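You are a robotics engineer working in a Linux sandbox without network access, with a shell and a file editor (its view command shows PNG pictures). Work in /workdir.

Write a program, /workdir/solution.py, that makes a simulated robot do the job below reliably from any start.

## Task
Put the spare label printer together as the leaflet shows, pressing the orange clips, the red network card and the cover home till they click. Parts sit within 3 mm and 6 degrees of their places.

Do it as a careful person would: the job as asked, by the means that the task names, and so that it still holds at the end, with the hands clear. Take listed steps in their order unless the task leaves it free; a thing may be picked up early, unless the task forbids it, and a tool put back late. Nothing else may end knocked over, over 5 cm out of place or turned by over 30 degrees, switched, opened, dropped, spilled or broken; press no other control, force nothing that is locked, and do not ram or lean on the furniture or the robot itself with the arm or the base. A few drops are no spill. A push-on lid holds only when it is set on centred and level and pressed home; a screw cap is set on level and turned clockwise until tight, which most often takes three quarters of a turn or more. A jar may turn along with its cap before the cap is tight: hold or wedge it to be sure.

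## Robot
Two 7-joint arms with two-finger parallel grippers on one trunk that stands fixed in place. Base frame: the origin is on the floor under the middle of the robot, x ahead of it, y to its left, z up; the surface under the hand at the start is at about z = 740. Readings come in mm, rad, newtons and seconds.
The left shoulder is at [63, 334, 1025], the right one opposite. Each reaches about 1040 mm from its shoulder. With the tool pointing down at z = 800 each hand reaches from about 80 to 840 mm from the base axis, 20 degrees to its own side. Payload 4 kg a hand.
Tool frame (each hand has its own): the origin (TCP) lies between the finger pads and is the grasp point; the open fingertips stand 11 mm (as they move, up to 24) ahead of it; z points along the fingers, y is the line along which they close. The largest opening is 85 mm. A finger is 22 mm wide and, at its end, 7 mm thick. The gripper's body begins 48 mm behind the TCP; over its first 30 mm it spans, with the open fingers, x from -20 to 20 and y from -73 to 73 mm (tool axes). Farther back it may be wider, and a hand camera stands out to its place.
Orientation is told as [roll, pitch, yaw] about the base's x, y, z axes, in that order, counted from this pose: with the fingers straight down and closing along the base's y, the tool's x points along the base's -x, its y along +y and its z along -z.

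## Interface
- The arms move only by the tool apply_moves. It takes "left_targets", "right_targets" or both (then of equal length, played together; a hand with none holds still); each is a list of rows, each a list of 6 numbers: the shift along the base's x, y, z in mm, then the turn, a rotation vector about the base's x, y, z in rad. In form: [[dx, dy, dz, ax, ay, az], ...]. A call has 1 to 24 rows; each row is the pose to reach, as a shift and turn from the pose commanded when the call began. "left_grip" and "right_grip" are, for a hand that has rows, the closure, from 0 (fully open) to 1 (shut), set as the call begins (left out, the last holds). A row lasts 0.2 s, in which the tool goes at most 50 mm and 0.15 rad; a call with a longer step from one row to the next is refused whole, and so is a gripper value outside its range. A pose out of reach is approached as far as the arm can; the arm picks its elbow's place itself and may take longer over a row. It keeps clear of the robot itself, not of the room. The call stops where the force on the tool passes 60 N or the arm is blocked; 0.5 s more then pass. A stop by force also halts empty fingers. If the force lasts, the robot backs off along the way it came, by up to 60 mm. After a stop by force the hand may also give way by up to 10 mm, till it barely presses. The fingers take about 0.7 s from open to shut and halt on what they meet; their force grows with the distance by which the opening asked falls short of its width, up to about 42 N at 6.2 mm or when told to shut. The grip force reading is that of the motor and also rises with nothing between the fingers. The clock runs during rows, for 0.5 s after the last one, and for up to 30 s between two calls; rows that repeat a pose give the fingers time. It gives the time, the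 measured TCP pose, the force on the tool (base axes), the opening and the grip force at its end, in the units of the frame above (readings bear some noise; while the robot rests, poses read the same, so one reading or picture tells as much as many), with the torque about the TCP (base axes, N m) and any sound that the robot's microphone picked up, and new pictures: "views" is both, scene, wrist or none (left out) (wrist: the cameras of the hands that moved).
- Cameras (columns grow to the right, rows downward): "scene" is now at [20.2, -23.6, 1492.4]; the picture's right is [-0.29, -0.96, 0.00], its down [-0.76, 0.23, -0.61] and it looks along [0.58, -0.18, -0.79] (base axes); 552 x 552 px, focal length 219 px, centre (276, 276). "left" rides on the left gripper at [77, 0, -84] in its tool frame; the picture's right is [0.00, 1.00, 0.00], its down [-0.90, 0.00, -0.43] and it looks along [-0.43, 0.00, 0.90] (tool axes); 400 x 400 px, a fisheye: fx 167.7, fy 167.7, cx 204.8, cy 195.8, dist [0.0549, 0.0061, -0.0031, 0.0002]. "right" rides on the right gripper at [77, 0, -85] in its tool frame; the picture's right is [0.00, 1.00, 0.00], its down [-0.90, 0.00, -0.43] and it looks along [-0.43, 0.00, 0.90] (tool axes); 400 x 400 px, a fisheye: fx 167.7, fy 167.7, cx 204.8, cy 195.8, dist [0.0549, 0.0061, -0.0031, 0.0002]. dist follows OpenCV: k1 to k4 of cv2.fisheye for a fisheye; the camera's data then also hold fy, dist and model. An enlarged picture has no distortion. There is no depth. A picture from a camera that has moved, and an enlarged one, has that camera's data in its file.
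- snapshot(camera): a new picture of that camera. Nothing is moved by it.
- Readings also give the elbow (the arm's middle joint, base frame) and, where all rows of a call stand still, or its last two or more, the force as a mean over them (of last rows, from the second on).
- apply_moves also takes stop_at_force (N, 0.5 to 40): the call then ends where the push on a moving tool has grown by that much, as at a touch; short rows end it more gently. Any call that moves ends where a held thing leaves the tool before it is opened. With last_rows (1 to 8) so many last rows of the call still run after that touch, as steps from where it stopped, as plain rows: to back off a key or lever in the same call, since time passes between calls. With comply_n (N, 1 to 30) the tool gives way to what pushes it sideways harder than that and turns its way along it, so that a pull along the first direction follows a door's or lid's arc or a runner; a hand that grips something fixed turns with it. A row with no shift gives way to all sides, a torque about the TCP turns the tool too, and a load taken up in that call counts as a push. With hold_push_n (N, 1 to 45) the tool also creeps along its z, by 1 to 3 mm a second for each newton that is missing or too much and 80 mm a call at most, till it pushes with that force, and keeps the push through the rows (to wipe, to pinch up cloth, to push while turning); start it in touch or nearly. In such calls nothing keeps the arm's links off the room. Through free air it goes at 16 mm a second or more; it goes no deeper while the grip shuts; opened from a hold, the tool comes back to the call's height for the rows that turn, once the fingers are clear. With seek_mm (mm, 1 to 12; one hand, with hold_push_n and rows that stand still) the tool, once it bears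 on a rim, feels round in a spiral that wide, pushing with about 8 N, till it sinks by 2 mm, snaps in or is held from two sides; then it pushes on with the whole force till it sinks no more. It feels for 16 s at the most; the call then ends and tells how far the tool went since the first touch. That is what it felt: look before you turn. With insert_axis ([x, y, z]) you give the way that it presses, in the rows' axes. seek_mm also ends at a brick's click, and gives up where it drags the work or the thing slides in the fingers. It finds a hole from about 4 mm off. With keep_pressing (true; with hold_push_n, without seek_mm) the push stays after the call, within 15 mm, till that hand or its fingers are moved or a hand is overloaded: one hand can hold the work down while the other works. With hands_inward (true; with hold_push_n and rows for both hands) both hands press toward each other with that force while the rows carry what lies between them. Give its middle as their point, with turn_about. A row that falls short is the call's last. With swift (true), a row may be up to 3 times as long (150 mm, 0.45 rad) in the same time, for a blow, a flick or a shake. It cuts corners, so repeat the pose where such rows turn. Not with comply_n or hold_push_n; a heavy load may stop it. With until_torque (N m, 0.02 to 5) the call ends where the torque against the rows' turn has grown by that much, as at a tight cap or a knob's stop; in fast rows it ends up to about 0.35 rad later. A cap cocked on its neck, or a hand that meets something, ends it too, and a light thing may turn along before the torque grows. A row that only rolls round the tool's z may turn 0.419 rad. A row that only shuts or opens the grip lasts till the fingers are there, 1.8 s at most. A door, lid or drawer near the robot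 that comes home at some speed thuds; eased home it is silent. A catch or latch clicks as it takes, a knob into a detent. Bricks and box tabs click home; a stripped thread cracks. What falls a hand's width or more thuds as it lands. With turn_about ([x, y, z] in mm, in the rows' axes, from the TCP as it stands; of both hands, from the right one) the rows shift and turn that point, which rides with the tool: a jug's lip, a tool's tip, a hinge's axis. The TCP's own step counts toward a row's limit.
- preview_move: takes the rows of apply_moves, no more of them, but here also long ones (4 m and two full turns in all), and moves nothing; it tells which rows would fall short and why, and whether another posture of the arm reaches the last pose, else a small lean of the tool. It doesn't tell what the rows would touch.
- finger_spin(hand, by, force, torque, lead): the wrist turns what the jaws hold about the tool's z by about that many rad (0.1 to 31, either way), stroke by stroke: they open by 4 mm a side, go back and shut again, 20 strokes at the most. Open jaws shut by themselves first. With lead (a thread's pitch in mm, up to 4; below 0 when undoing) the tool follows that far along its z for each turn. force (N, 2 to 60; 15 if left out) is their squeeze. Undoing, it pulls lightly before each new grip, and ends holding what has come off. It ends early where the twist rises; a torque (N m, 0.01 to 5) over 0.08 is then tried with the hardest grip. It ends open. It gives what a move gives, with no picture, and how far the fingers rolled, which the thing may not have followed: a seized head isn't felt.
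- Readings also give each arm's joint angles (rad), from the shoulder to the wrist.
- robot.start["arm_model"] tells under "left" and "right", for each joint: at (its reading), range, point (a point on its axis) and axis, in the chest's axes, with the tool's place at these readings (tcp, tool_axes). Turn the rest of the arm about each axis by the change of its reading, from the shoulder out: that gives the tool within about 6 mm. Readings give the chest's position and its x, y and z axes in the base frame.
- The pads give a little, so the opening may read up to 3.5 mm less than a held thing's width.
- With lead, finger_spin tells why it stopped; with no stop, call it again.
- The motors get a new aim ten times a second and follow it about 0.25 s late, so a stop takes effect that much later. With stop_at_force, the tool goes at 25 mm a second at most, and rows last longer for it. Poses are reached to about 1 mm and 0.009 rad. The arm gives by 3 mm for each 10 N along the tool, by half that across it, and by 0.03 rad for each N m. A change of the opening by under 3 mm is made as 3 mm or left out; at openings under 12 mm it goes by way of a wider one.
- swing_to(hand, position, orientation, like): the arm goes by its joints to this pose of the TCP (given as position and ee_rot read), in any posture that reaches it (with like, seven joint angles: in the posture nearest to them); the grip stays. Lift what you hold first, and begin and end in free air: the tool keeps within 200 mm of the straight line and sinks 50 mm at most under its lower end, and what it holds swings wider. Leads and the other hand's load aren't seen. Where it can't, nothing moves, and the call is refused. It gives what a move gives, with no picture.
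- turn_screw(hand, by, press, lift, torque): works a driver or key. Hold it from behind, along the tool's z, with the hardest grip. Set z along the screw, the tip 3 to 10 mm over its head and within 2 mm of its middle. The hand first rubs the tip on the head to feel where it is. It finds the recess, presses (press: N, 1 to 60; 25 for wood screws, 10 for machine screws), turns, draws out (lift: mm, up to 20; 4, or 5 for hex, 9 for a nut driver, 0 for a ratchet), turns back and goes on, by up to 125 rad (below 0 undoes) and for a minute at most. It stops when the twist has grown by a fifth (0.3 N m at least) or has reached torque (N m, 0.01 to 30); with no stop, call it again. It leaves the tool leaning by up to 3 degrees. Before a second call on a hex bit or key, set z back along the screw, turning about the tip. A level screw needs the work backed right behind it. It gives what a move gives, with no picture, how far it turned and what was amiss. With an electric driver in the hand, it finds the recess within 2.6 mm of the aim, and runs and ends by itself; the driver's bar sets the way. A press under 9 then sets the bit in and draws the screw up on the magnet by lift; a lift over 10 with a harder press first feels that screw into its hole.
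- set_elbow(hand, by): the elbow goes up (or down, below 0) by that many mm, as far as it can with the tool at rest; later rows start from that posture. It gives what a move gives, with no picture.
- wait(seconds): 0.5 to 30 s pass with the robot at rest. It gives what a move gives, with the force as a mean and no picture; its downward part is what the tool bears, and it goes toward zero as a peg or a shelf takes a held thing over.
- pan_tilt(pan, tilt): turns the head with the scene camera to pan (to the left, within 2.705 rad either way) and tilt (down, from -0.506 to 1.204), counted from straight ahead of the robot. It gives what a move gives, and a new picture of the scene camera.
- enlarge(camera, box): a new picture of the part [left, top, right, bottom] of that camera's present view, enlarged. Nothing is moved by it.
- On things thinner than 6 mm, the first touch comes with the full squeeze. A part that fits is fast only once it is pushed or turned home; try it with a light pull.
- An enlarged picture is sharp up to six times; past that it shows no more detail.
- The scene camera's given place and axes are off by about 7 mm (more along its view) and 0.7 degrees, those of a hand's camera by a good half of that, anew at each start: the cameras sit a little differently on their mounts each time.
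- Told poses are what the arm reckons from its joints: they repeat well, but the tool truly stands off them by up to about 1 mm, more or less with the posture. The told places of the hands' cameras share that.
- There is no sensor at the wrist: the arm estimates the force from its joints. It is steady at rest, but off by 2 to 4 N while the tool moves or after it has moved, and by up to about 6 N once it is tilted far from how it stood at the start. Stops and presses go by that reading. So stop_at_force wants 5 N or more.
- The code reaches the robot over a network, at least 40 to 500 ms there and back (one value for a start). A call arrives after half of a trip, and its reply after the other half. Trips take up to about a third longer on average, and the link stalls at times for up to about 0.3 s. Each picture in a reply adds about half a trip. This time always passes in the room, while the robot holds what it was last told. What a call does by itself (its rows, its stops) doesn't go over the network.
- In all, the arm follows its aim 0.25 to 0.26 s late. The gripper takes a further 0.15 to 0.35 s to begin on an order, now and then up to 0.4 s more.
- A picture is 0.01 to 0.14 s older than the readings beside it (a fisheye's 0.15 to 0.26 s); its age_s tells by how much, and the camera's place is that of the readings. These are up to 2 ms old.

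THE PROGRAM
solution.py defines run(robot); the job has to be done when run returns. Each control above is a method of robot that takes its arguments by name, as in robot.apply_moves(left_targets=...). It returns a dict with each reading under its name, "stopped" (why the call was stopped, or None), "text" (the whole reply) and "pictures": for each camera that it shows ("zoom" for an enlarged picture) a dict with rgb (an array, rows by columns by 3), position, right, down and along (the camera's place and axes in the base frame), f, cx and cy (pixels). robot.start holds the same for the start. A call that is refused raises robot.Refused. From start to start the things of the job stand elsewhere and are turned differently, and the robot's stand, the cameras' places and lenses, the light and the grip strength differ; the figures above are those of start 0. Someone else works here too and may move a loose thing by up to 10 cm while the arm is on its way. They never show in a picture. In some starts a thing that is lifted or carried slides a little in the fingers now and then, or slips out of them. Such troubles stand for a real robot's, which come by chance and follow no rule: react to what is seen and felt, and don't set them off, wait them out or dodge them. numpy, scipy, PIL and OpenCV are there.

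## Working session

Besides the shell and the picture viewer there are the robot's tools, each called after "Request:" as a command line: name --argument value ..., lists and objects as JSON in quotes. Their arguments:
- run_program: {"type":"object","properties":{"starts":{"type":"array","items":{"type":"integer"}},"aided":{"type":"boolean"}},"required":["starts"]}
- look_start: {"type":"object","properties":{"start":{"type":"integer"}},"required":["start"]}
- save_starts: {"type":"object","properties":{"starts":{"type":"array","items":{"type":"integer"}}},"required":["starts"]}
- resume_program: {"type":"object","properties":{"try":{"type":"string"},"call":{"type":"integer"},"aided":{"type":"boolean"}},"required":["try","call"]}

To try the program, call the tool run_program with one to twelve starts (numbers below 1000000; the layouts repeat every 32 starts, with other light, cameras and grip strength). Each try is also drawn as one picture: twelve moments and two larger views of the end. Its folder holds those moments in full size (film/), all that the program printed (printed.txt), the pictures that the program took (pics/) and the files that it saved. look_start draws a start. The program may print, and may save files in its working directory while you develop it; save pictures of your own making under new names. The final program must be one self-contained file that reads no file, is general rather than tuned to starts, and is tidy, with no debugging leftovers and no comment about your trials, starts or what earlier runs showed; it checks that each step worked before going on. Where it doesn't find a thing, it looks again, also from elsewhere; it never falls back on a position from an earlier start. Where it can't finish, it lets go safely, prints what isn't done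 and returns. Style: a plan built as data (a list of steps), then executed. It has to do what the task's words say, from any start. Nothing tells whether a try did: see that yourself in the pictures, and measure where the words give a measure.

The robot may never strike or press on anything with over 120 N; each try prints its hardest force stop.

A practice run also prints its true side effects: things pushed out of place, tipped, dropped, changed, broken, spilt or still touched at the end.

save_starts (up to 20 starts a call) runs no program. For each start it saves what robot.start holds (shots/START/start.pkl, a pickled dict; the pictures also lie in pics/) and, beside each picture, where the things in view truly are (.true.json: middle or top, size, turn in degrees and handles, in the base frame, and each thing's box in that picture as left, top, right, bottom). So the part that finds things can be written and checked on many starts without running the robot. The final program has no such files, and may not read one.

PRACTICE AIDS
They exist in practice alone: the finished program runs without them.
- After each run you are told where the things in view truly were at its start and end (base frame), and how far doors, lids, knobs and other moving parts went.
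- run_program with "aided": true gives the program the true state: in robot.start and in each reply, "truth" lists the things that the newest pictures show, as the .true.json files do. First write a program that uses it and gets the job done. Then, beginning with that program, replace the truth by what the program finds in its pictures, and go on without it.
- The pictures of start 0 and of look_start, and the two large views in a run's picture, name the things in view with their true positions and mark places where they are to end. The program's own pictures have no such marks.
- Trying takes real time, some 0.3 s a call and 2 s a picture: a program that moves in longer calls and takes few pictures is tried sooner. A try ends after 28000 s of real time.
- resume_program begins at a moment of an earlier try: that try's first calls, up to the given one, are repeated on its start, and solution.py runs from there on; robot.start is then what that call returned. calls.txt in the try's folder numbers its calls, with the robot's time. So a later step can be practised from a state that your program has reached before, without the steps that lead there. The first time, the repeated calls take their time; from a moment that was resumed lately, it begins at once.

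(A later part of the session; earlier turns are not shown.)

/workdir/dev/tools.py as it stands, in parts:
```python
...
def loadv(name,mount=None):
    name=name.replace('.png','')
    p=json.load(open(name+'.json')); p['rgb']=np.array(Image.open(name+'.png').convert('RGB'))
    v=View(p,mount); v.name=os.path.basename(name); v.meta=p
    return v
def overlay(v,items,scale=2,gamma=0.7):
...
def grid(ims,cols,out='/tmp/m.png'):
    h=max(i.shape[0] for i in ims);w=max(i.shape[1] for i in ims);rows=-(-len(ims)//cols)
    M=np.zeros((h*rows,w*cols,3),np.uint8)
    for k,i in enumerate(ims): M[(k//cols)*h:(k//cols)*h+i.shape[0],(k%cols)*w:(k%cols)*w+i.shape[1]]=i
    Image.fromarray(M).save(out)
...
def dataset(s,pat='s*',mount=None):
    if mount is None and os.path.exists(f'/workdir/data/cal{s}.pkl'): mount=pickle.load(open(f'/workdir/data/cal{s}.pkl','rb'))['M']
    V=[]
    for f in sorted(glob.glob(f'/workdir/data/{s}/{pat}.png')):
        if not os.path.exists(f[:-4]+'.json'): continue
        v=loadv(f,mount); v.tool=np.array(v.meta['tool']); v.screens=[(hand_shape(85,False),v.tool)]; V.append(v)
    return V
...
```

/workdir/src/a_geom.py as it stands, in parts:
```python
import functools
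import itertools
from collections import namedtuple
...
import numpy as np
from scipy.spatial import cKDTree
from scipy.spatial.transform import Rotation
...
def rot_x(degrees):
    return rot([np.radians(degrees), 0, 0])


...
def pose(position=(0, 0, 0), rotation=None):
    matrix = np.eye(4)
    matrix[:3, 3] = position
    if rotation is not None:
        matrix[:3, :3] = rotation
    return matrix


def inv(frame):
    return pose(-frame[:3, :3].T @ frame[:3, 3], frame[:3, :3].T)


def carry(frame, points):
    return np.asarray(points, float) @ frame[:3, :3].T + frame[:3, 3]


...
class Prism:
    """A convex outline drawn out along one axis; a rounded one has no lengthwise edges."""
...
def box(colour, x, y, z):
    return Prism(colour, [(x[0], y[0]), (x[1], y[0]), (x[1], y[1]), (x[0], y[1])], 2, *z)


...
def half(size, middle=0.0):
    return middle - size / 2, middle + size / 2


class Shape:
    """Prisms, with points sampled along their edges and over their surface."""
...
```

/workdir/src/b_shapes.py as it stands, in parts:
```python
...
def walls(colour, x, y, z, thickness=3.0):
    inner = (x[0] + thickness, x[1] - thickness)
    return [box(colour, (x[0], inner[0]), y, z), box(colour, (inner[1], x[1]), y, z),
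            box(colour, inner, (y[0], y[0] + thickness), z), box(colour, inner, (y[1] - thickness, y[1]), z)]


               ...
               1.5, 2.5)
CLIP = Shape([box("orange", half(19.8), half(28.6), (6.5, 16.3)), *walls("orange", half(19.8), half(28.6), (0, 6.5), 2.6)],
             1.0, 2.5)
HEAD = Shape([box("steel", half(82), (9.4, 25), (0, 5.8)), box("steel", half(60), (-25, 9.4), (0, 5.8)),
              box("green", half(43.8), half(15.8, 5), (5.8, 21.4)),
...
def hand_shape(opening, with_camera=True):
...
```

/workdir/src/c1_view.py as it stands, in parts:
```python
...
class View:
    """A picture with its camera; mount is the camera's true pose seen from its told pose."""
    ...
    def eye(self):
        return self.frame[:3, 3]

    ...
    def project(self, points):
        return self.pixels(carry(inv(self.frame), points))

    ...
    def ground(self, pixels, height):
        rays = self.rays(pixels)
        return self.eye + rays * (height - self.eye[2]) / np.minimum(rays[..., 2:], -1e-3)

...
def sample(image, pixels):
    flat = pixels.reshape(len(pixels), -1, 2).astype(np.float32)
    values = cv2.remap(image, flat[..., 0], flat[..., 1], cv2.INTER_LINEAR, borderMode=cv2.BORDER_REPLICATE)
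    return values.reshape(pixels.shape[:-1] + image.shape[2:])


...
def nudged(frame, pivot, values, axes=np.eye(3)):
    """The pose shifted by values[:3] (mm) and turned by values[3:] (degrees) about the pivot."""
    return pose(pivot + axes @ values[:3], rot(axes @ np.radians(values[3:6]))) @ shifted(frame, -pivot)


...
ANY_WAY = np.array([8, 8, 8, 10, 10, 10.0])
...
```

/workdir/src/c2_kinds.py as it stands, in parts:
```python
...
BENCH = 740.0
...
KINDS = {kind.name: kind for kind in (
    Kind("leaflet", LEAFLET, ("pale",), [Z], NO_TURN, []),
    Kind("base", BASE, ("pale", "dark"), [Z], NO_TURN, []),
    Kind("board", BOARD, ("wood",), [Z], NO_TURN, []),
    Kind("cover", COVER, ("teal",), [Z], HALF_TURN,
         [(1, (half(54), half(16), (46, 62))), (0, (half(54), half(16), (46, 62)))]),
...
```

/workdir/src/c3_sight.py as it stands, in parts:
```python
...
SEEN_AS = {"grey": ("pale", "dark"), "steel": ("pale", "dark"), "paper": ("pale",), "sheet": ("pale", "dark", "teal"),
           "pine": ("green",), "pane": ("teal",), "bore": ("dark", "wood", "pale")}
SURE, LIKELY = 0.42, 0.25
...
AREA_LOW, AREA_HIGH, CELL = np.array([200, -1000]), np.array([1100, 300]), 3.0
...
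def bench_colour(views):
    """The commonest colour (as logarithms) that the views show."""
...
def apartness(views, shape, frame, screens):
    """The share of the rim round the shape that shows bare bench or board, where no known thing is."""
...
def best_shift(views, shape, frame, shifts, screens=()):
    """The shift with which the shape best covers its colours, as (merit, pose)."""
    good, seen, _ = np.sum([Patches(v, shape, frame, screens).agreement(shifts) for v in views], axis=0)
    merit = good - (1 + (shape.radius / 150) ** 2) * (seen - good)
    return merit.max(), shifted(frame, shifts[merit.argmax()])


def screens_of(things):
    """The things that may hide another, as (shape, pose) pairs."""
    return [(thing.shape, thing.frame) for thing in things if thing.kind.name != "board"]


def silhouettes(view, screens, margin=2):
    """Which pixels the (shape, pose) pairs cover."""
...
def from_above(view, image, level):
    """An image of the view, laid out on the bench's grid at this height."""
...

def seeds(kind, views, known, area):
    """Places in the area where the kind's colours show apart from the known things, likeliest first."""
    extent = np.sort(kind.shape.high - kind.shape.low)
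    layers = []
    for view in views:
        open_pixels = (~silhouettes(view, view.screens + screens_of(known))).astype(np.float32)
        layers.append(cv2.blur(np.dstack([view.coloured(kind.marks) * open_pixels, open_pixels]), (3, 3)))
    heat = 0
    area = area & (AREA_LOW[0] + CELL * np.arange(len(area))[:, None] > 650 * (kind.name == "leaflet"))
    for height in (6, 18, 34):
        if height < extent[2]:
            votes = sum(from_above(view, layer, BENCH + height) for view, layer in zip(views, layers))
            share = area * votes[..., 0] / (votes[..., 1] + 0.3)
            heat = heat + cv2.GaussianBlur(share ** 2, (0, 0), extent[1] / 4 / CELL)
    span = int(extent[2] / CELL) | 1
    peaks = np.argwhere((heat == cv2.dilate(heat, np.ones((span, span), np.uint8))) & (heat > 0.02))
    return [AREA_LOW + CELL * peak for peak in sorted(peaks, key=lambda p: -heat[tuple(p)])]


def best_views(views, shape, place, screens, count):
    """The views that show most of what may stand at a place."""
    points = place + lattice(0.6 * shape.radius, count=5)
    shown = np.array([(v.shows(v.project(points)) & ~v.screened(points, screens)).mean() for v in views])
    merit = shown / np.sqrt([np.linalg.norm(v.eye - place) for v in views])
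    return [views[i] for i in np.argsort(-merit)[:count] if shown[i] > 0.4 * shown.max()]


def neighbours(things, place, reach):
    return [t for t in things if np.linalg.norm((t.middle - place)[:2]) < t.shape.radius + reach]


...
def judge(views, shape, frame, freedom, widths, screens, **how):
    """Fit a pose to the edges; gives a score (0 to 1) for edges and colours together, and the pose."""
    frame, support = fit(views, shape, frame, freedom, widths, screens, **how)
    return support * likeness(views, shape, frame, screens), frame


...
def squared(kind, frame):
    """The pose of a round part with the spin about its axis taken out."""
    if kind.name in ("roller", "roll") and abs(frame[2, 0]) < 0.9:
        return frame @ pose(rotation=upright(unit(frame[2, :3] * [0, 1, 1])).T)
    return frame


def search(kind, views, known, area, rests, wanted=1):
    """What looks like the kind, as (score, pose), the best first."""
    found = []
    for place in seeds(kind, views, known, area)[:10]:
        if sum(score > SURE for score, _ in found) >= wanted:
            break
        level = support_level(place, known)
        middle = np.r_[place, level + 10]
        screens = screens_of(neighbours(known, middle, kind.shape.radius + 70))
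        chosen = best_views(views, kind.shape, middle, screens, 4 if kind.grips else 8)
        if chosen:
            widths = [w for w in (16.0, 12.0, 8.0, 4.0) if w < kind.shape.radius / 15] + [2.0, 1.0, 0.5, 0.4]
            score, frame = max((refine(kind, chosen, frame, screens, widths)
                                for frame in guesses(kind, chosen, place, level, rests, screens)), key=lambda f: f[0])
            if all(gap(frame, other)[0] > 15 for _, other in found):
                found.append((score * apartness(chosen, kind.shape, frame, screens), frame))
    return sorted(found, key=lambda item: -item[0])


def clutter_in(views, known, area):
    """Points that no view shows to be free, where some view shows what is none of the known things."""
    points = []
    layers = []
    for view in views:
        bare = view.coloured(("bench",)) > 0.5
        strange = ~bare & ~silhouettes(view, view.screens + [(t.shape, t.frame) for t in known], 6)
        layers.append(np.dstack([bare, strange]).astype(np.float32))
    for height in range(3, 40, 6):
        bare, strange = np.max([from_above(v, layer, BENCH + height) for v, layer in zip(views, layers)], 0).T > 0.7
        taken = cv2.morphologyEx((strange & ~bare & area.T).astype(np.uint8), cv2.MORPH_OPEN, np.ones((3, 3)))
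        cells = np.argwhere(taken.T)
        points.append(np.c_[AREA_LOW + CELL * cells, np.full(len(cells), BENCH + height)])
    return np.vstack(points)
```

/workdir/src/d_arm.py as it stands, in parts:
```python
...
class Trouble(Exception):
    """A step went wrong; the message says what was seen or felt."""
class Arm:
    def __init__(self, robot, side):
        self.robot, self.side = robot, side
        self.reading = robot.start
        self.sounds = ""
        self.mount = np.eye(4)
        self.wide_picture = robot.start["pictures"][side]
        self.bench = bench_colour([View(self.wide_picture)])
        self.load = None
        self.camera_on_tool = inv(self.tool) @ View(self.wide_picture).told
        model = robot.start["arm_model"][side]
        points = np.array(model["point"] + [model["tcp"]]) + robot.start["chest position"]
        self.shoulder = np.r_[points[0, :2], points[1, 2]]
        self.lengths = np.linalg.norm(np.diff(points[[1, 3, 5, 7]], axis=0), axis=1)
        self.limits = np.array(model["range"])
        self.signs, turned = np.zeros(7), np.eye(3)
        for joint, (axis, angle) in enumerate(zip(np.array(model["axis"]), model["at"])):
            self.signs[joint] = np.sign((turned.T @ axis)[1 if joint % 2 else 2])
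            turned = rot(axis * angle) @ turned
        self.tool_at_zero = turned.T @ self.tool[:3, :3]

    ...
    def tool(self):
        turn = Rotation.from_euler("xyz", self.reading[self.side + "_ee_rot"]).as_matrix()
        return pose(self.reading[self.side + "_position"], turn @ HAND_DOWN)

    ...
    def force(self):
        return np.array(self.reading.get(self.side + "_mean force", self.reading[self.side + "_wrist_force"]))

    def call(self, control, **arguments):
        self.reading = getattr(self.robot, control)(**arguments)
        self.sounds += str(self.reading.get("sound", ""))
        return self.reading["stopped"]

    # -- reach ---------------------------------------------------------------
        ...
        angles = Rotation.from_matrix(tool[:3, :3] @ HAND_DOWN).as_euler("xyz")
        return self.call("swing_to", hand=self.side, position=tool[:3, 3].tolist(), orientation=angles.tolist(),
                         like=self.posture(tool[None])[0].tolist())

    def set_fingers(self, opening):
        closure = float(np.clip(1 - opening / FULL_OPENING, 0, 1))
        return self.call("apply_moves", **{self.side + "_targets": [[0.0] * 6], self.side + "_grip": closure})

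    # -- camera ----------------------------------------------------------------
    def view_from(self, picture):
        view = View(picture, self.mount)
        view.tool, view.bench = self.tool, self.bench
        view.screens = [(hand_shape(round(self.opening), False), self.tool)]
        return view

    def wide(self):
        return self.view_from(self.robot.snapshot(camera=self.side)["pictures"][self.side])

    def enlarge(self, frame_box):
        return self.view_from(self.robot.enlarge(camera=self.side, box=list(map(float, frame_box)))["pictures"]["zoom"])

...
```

View /workdir/runs/015_start1/film.png

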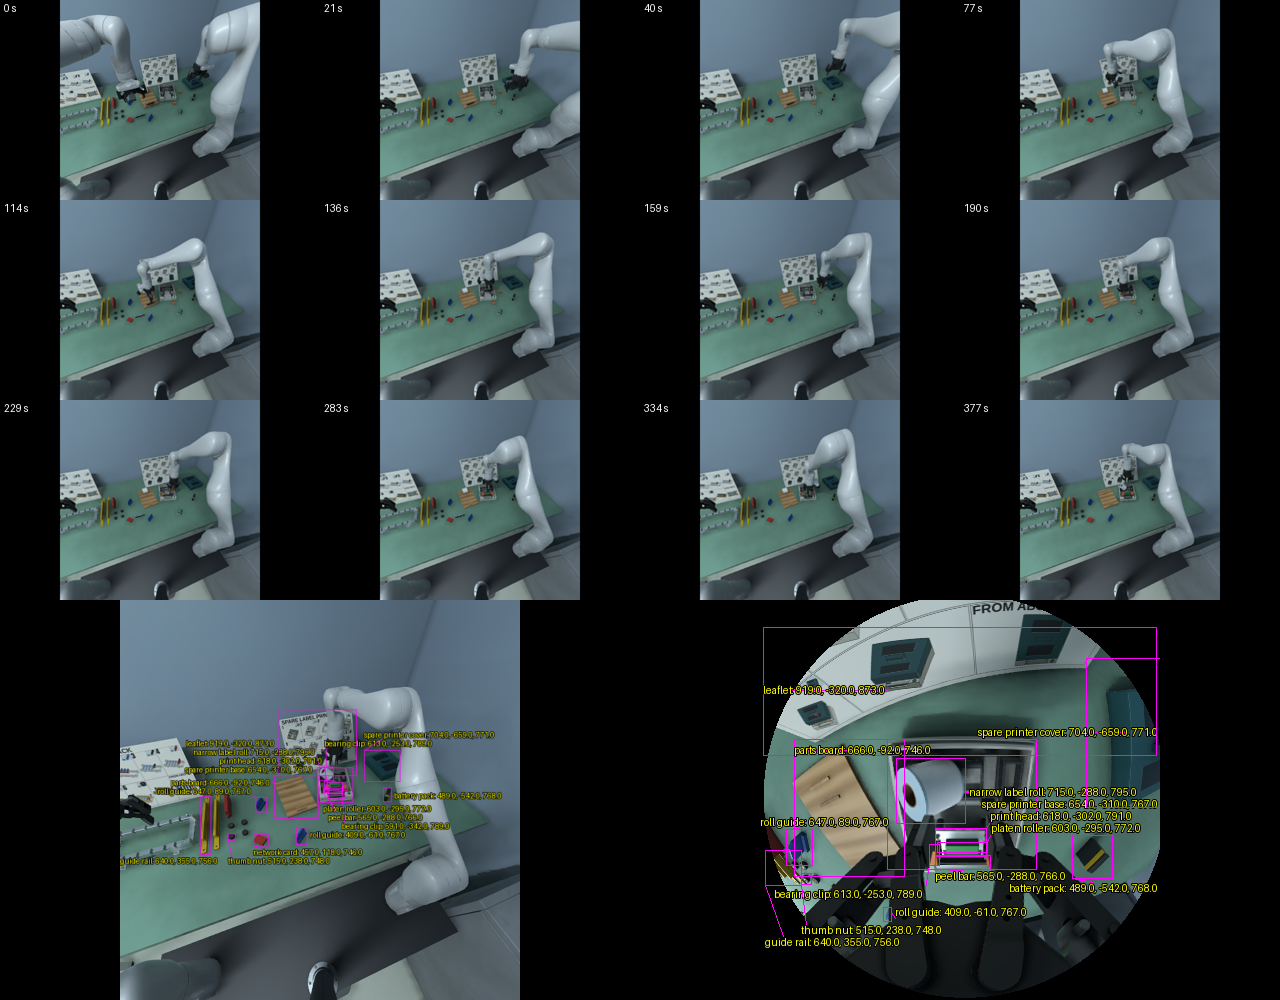

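```bash
cd /workdir; export OMP_NUM_THREADS=1 OPENBLAS_NUM_THREADS=1; cat > dev/show.py <<'E'
exec(open('/workdir/dev/tools.py').read())
def loadn(run,n):
    v=loadv(f'/workdir/runs/{run}/n{n:03d}'); m=v.meta; v.mount=np.array(m['mount']); v.tool=np.array(m['tool']); v.bench=np.array(m['bench'])
    v.screens=[(hand_shape(round(abs(m['opening'])),False),v.tool)]
    return v,KINDS[m['kind']].shape,np.array(m['before']),np.array(m['after'])
if __name__=='__main__':
    run=sys.argv[1]; ims=[]
    for n in map(int,sys.argv[2:]):
        v,sh,B,A=loadn(run,n)
        im=overlay(v,[(sh,A)],2); ims.append(cv2.resize(im,None,fx=.6,fy=.6,interpolation=cv2.INTER_AREA))
    grid(ims,3)
E
python3 dev/show.py 015_start1 13 16 21 32 35 38
```

```text
(no output)
```

View /tmp/m.png

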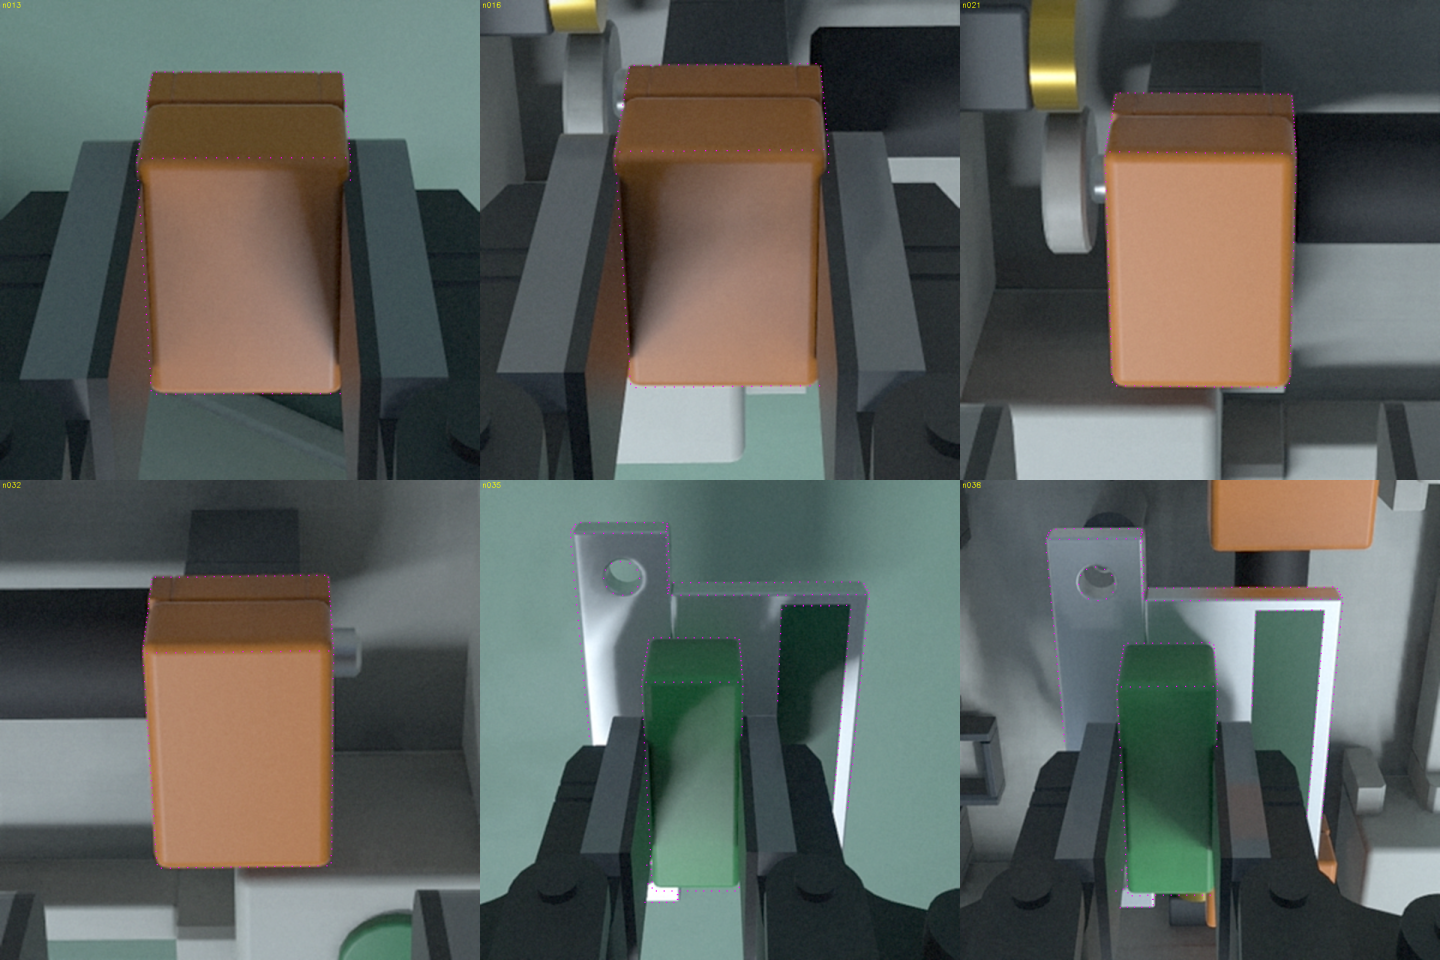

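```bash
cd /workdir; export OMP_NUM_THREADS=1 OPENBLAS_NUM_THREADS=1; python3 - <<'E'
p='src/a_geom.py'; s=open(p).read()
s=s.replace("import functools\n","import copy\nimport functools\n").replace("from scipy.spatial import cKDTree","from scipy import ndimage\nfrom scipy.spatial import cKDTree")
open(p,'w').write(s)

p='src/c3_sight.py'; s=open(p).read()
a=s.index('def seeds('); b=s.index('def best_views')
s=s[:a]+'''def seeds(kind, views, known, area, storeys):
    """Points over the area where the kind's colours show apart from the known things, likeliest first.

    Each storey is a list of heights that are judged together.
    """
    extent = np.sort(kind.shape.high - kind.shape.low)
    layers = []
    for view in views:
        open_pixels = (~silhouettes(view, view.screens + screens_of(known))).astype(np.float32)
        layers.append(cv2.blur(np.dstack([view.coloured(kind.marks) * open_pixels, open_pixels]), (3, 3)))
    area = area & (AREA_LOW[0] + CELL * np.arange(len(area))[:, None] > 650 * (kind.name == "leaflet"))

    def warmth(height):
        votes = sum(from_above(view, layer, BENCH + height) for view, layer in zip(views, layers))
        return cv2.GaussianBlur((area * votes[..., 0] / (votes[..., 1] + 0.3)) ** 2, (0, 0), extent[1] / 4 / CELL)

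    heat = np.dstack([sum(map(warmth, heights)) for heights in storeys])
    span = int(extent[2] / CELL) | 1
    peaks = np.argwhere((heat == ndimage.maximum_filter(heat, (span, span, 7))) & (heat > 0.02))
    return [np.r_[AREA_LOW + CELL * peak[:2], BENCH + storeys[peak[2]][0]]
            for peak in sorted(peaks, key=lambda p: -heat[tuple(p)])]


'''+s[b:]
s=s.replace('''    for place in seeds(kind, views, known, area)[:10]:
''','''    heights = [height for height in (6, 18, 34) if height < np.max(kind.shape.high - kind.shape.low)]
    for *place, _ in seeds(kind, views, known, area, [heights])[:10]:
''')
a=s.index('def clutter_in')
s=s[:a]+'''def changes(view, earlier):
    """The view with its colours faded wherever it looks as in an earlier one from the same place."""
    pixels = np.indices(view.rgb.shape[:2]).T.swapaxes(0, 1)[..., ::-1]
    before = sample(earlier.logs, earlier.project(view.ground(pixels, BENCH + 30)))
    around = np.ones((3, 3), np.uint8)
    excess = np.maximum(view.logs - cv2.dilate(before, around), cv2.erode(before, around) - view.logs).max(2)
    weight = np.clip(cv2.GaussianBlur(excess, (0, 0), 1.0) / 0.12, 0.1, 1)
    faded = copy.copy(view)
    faded.coloured = functools.lru_cache(maxsize=8)(lambda names: view.coloured(names) * weight)
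    return faded


@functools.lru_cache(maxsize=None)
def attitudes(name):
    """Turns about 25 degrees apart that leave no way of lying untried."""
    same = KINDS[name].turns + [rot_x(spin) for spin in range(0, 360, 15) if name == "roller"]
    kept, taken = [], np.zeros((0, 9))
    for turn in Rotation.random(4000, random_state=0).as_matrix():
        if np.all(taken @ turn.ravel() < 1 + 2 * np.cos(np.radians(25))):
            kept.append(turn)
            taken = np.vstack([taken, (turn @ same).reshape(-1, 9)])
    return kept


def block(reach, count):
    return np.array(list(itertools.product(np.linspace(-reach, reach, count), repeat=3)))


def look_alikes(shape, frame):
    """The pose, and the poses turned end for end that fill the same box."""
    return [frame] + [nudged(frame, carry(frame, shape.middle), np.r_[0, 0, 0, 180 * axis], frame[:3, :3])
                      for axis in np.eye(3)]


def search_tumbled(kind, views, known, places):
    """What looks like the kind lying any way up at the places, as (score, pose), the best first."""
    shape, found = kind.shape, []
    for place in places:
        screens = screens_of(neighbours(known, place, shape.radius + 70))
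        chosen = best_views(views, shape, place, screens, 4)
        if not chosen:
            continue
        tried = [best_shift(chosen, shape, pose(place - turn @ shape.middle, turn), block(0.35 * shape.radius, 5), ())
                 for turn in attitudes(kind.name)]
        fits = []
        for _, frame in sorted(tried, key=lambda item: -item[0])[:10]:
            for step in (12, 8, 5, 3):
                turned = [nudged(frame, carry(frame, shape.middle), np.r_[0, 0, 0, step * axis])
                          for axis in (0 * X, X, -X, Y, -Y, Z, -Z)]
                _, frame = max((best_shift(chosen, shape, f, block(step / 80 * shape.radius, 3), screens)
                                for f in turned), key=lambda item: item[0])
            fits.append(judge(chosen, shape, frame, ANY_WAY, (4.0, 3.0, 2.0, 1.0, 0.5, 0.4), screens))
        score, frame = max((judge(chosen, shape, other, ANY_WAY, (3.0, 2.0, 1.0, 0.5, 0.4), screens)
                            for other in look_alikes(shape, max(fits, key=lambda item: item[0])[1])),
                           key=lambda item: item[0])
        found.append((score * apartness(chosen, shape, frame, screens), squared(kind, frame)))
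        if found[-1][0] > SURE:
            break
    return sorted(found, key=lambda item: -item[0])


'''+s[a:]
open(p,'w').write(s)

p='src/d_arm.py'; s=open(p).read()
s=s.replace('''        self.sounds += str(self.reading.get("sound", ""))
        return self.reading["stopped"]
''','''        self.sounds += str(self.reading.get("heard", ""))
        if "left the tool" in (self.reading["stopped"] or "") and self.load:
            raise Trouble(f"the {self.load.thing.kind.name} slipped out of the fingers")
        return self.reading["stopped"]
''')
s=s.replace('''    # -- camera ---''','''    def press(self, force, **options):
        """Push straight down with this force."""
        return self.call("apply_moves", **{self.side + "_targets": [[0.0] * 6] * 12},
                         hold_push_n=force, insert_axis=[0, 0, -1], **options)

    # -- camera ---''')
s=s.replace('''        self.bench = bench_colour([View(self.wide_picture)])
        self.load = None
''','''        self.bench, self.load = None, None
''')
a=s.index('    def wide(self)'); b=s.index('    def enlarge(')
s=s[:a]+s[b:]
open(p,'w').write(s)

p='src/b_shapes.py'; s=open(p).read()
a=s.index('CLIP = Shape'); b=s.index('HEAD = Shape')
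s=s[:a]+'''CLIP = Shape([Prism("orange", [(-14.4, 6.9), (14.4, 6.9), (14.4, 15.2), (14.05, 16.05), (13.2, 16.4), (-13.2, 16.4),
                               (-14.05, 16.05), (-14.4, 15.2)], 0, *half(19.7), rounded=True),
              box("groove", half(19.7), half(28.7), (6.3, 6.9)),
              *walls("orange", half(19.8), half(28.8), (0, 6.3), 2.6)], 1.0, 2.5)
'''+s[b:]
open(p,'w').write(s)
p='src/c3_sight.py'; s=open(p).read()
s=s.replace('''"pine": ("green",),''','''"pine": ("green",), "groove": ("orange",),''')
open(p,'w').write(s)
E
cat > /tmp/v.py <<'E'
__name__='x'
exec(open('dev/show.py').read())
ims=[]
for n in (11,12,13,14,16,21,22,23,24,27,32):
    v,sh,B,A=loadn('015_start1',n)
    R=[judge([v],sh,f,(3,3,3,3,3,3),(2,1,.5,.4,.4),()) for f in look_alikes(sh,A)]
    F=R[0][1]; print(n,v.meta['what'],np.round([r[0] for r in R],2),ps(inv(A)@F), np.round((inv(v.tool)@F)[:3,3],2))
    ims.append(cv2.resize(overlay(v,[(sh,F)],2),None,fx=.45,fy=.45,interpolation=cv2.INTER_AREA))
grid(ims,4)
E
python3 /tmp/v.py
```

```text
11 sight [0.72 0.41 0.41 0.72] [-0.07 -0.26  0.73] rot [-0.23  0.18  0.05] [ 0.85  0.66 99.37]
12 sight [0.72 0.37 0.37 0.72] [-0.07 -0.04  0.39] rot [0.3  0.22 0.11] [ 0.7  -0.15 54.02]
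13 load 0.50 0.54 [0.59 0.31 0.31 0.59] [-0.09  0.48 -0.1 ] rot [ 2.15 -0.14  0.38] [-0.69  0.86 29.24]
14 load 0.52 0.54 [0.61 0.3  0.3  0.61] [0.09 0.3  0.11] rot [ 1.5  -0.29  0.14] [-1.47  0.25 29.03]
16 load 0.52 0.56 [0.61 0.3  0.3  0.61] [-0.07  0.4  -0.07] rot [1.42 0.11 0.34] [-1.4   0.56 29.25]
21 check [0.82 0.47 0.47 0.82] [ 0.02 -0.44  1.37] rot [ 0.57 -0.14 -0.11] [-0.34 -0.24 79.91]
22 sight [0.63 0.44 0.44 0.63] [-0.01  2.11  0.07] rot [-0.62  0.13 -0.03] [ 1.29 -0.4  99.11]
23 sight [0.89 0.49 0.49 0.89] [-0.01  0.1   0.72] rot [-1.93  0.12  0.01] [-0.08 -0.51 54.06]
24 load 0.56 0.76 [0.82 0.43 0.43 0.82] [-0.28 -0.42  0.16] rot [-3.72 -0.08 -0.89] [-0.45 -1.24 31.34]
27 load 0.53 0.53 [0.63 0.32 0.32 0.63] [0.26 0.06 0.7 ] rot [-3.65  0.9   1.09] [-0.94  0.38 30.76]
32 check [0.85 0.44 0.44 0.85] [0.08 0.3  1.15] rot [-3.08 -0.18  0.05] [-0.39  0.51 82.34]
```

View /tmp/m.png

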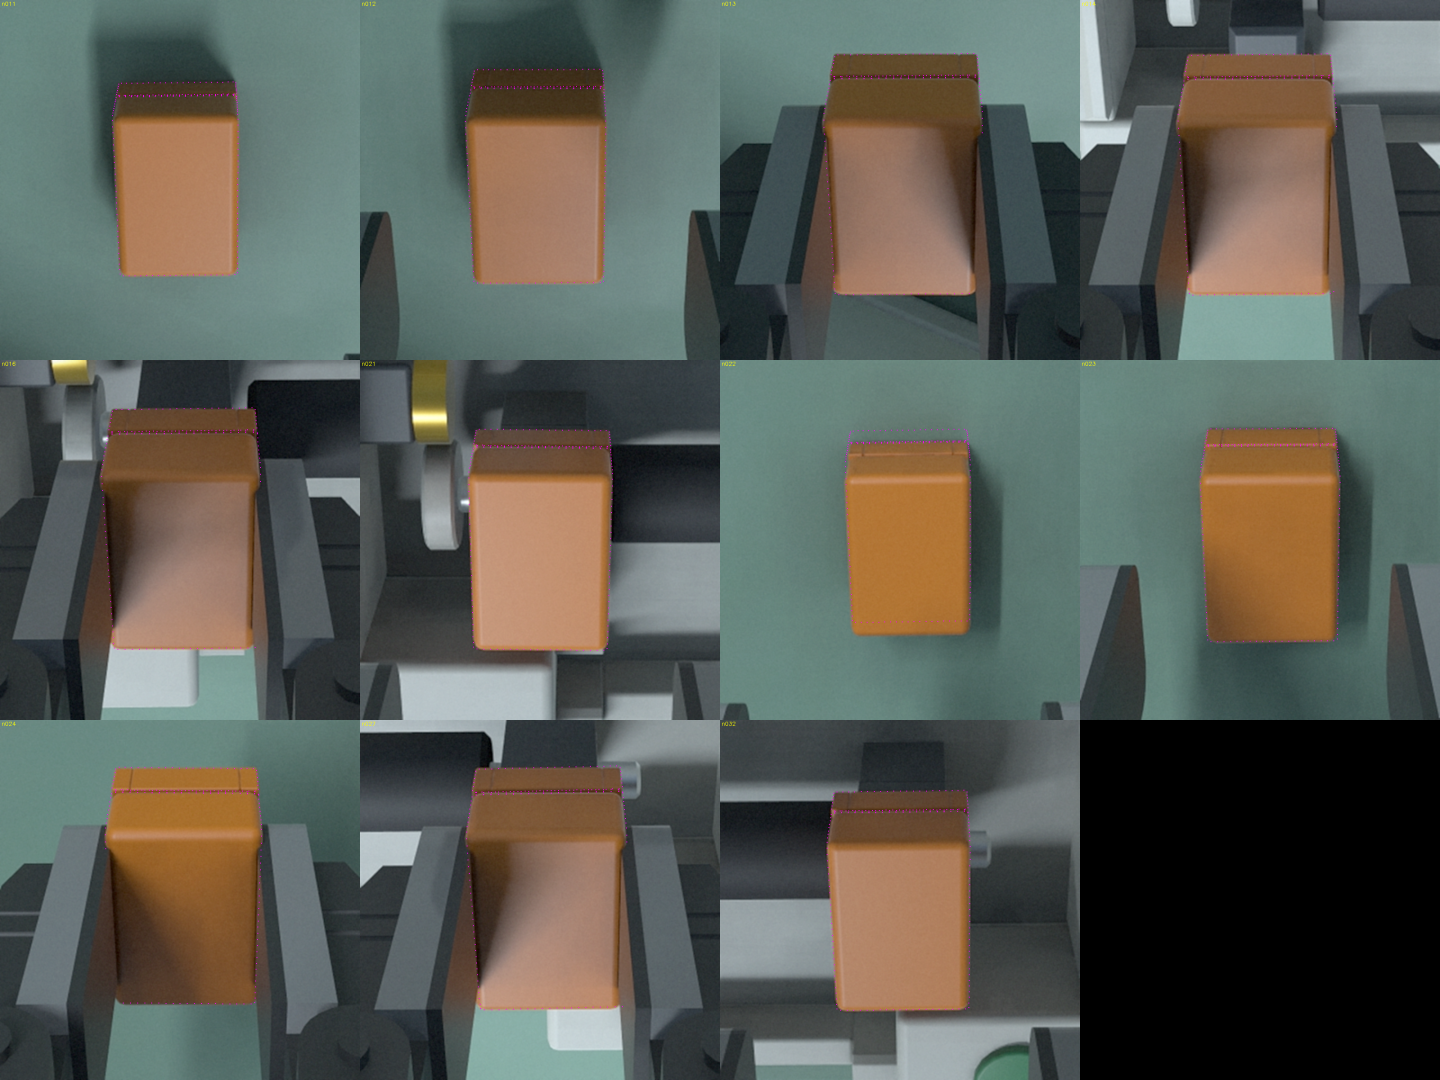

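```bash
cd /workdir; export OMP_NUM_THREADS=1 OPENBLAS_NUM_THREADS=1; cat > /tmp/v.py <<'E'
__name__='x'
exec(open('dev/show.py').read())
def solve(V):
    A=np.vstack([np.c_[v.tool[:3,:3],np.eye(3)] for v in V]); b=np.concatenate([v.told[:3,3]-v.tool[:3,3] for v in V])
    x=np.linalg.lstsq(np.vstack([A,[0,0,0,0,0,.01]]),np.r_[b,0],rcond=None)[0]; r=(b-A@x).reshape(-1,3)
    return np.round(x,2),np.round(r.std(0),2)
V=[loadn('015_start1',int(f[-8:-5]))[0] for f in sorted(glob.glob('runs/015_start1/n*.json'))]
print(solve(V))
for v in V[::4]: print(np.round(v.tool[:3,3]),np.round(v.told[:3,3]-carry(v.tool,[76.8,0.1,-84.8]),2))
for s in range(8):
    V=dataset(s,'[sb]*'); print(s,solve(V))
E
python3 /tmp/v.py
```

```text
(array([ 7.684e+01,  1.000e-02, -8.451e+01, -9.500e-01, -2.000e-02,
        2.600e-01]), array([0.16, 0.16, 0.21]))
[566. -98. 849.] [-1.04 -0.04 -0.11]
[ 602. -295.  856.] [-1.15 -0.03 -0.28]
[ 602. -295.  861.] [-0.74  0.11  0.27]
[ 612. -252.  855.] [-1.    0.19  0.19]
[ 614. -254.  862.] [-1.1 -0.1 -0.2]
[ 497. -331.  822.] [-1.08  0.11 -0.31]
[ 594. -343.  822.] [-0.89  0.02  0.29]
[ 396. -337.  800.] [-0.84 -0.28 -0.1 ]
[ 624. -303.  834.] [-0.75  0.11  0.19]
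[467.  26. 850.] [-0.98  0.04 -0.05]
[ 565. -288.  865.] [-1.36 -0.21 -0.21]
[ 564. -289.  859.] [-0.6   0.03  0.03]
0 (array([ 7.685e+01, -3.000e-02, -8.490e+01, -2.700e-01, -8.200e-01,
       -1.800e-01]), array([0.26, 0.39, 0.24]))
1 (array([ 7.685e+01, -0.000e+00, -8.477e+01, -8.600e-01, -8.000e-02,
        3.000e-02]), array([0.17, 0.34, 0.15]))
2 (array([ 7.676e+01,  7.000e-02, -8.453e+01,  7.400e-01, -9.000e-01,
        2.900e-01]), array([0.33, 0.32, 0.26]))
3 (array([ 7.676e+01, -4.000e-02, -8.442e+01, -7.800e-01, -5.100e-01,
        4.900e-01]), array([0.22, 0.34, 0.28]))
4 (array([ 7.675e+01,  7.000e-02, -8.456e+01,  2.300e-01,  8.200e-01,
        1.500e-01]), array([0.14, 0.28, 0.16]))
5 (array([ 7.680e+01, -1.000e-02, -8.484e+01, -8.600e-01, -5.900e-01,
       -2.000e-02]), array([0.24, 0.29, 0.16]))
6 (array([ 7.667e+01,  5.000e-02, -8.462e+01,  9.300e-01, -1.070e+00,
        1.900e-01]), array([0.23, 0.34, 0.2 ]))
7 (array([ 76.85,   0.15, -84.89,   1.03,  -0.13,  -0.12]), array([0.22, 0.31, 0.21]))
```

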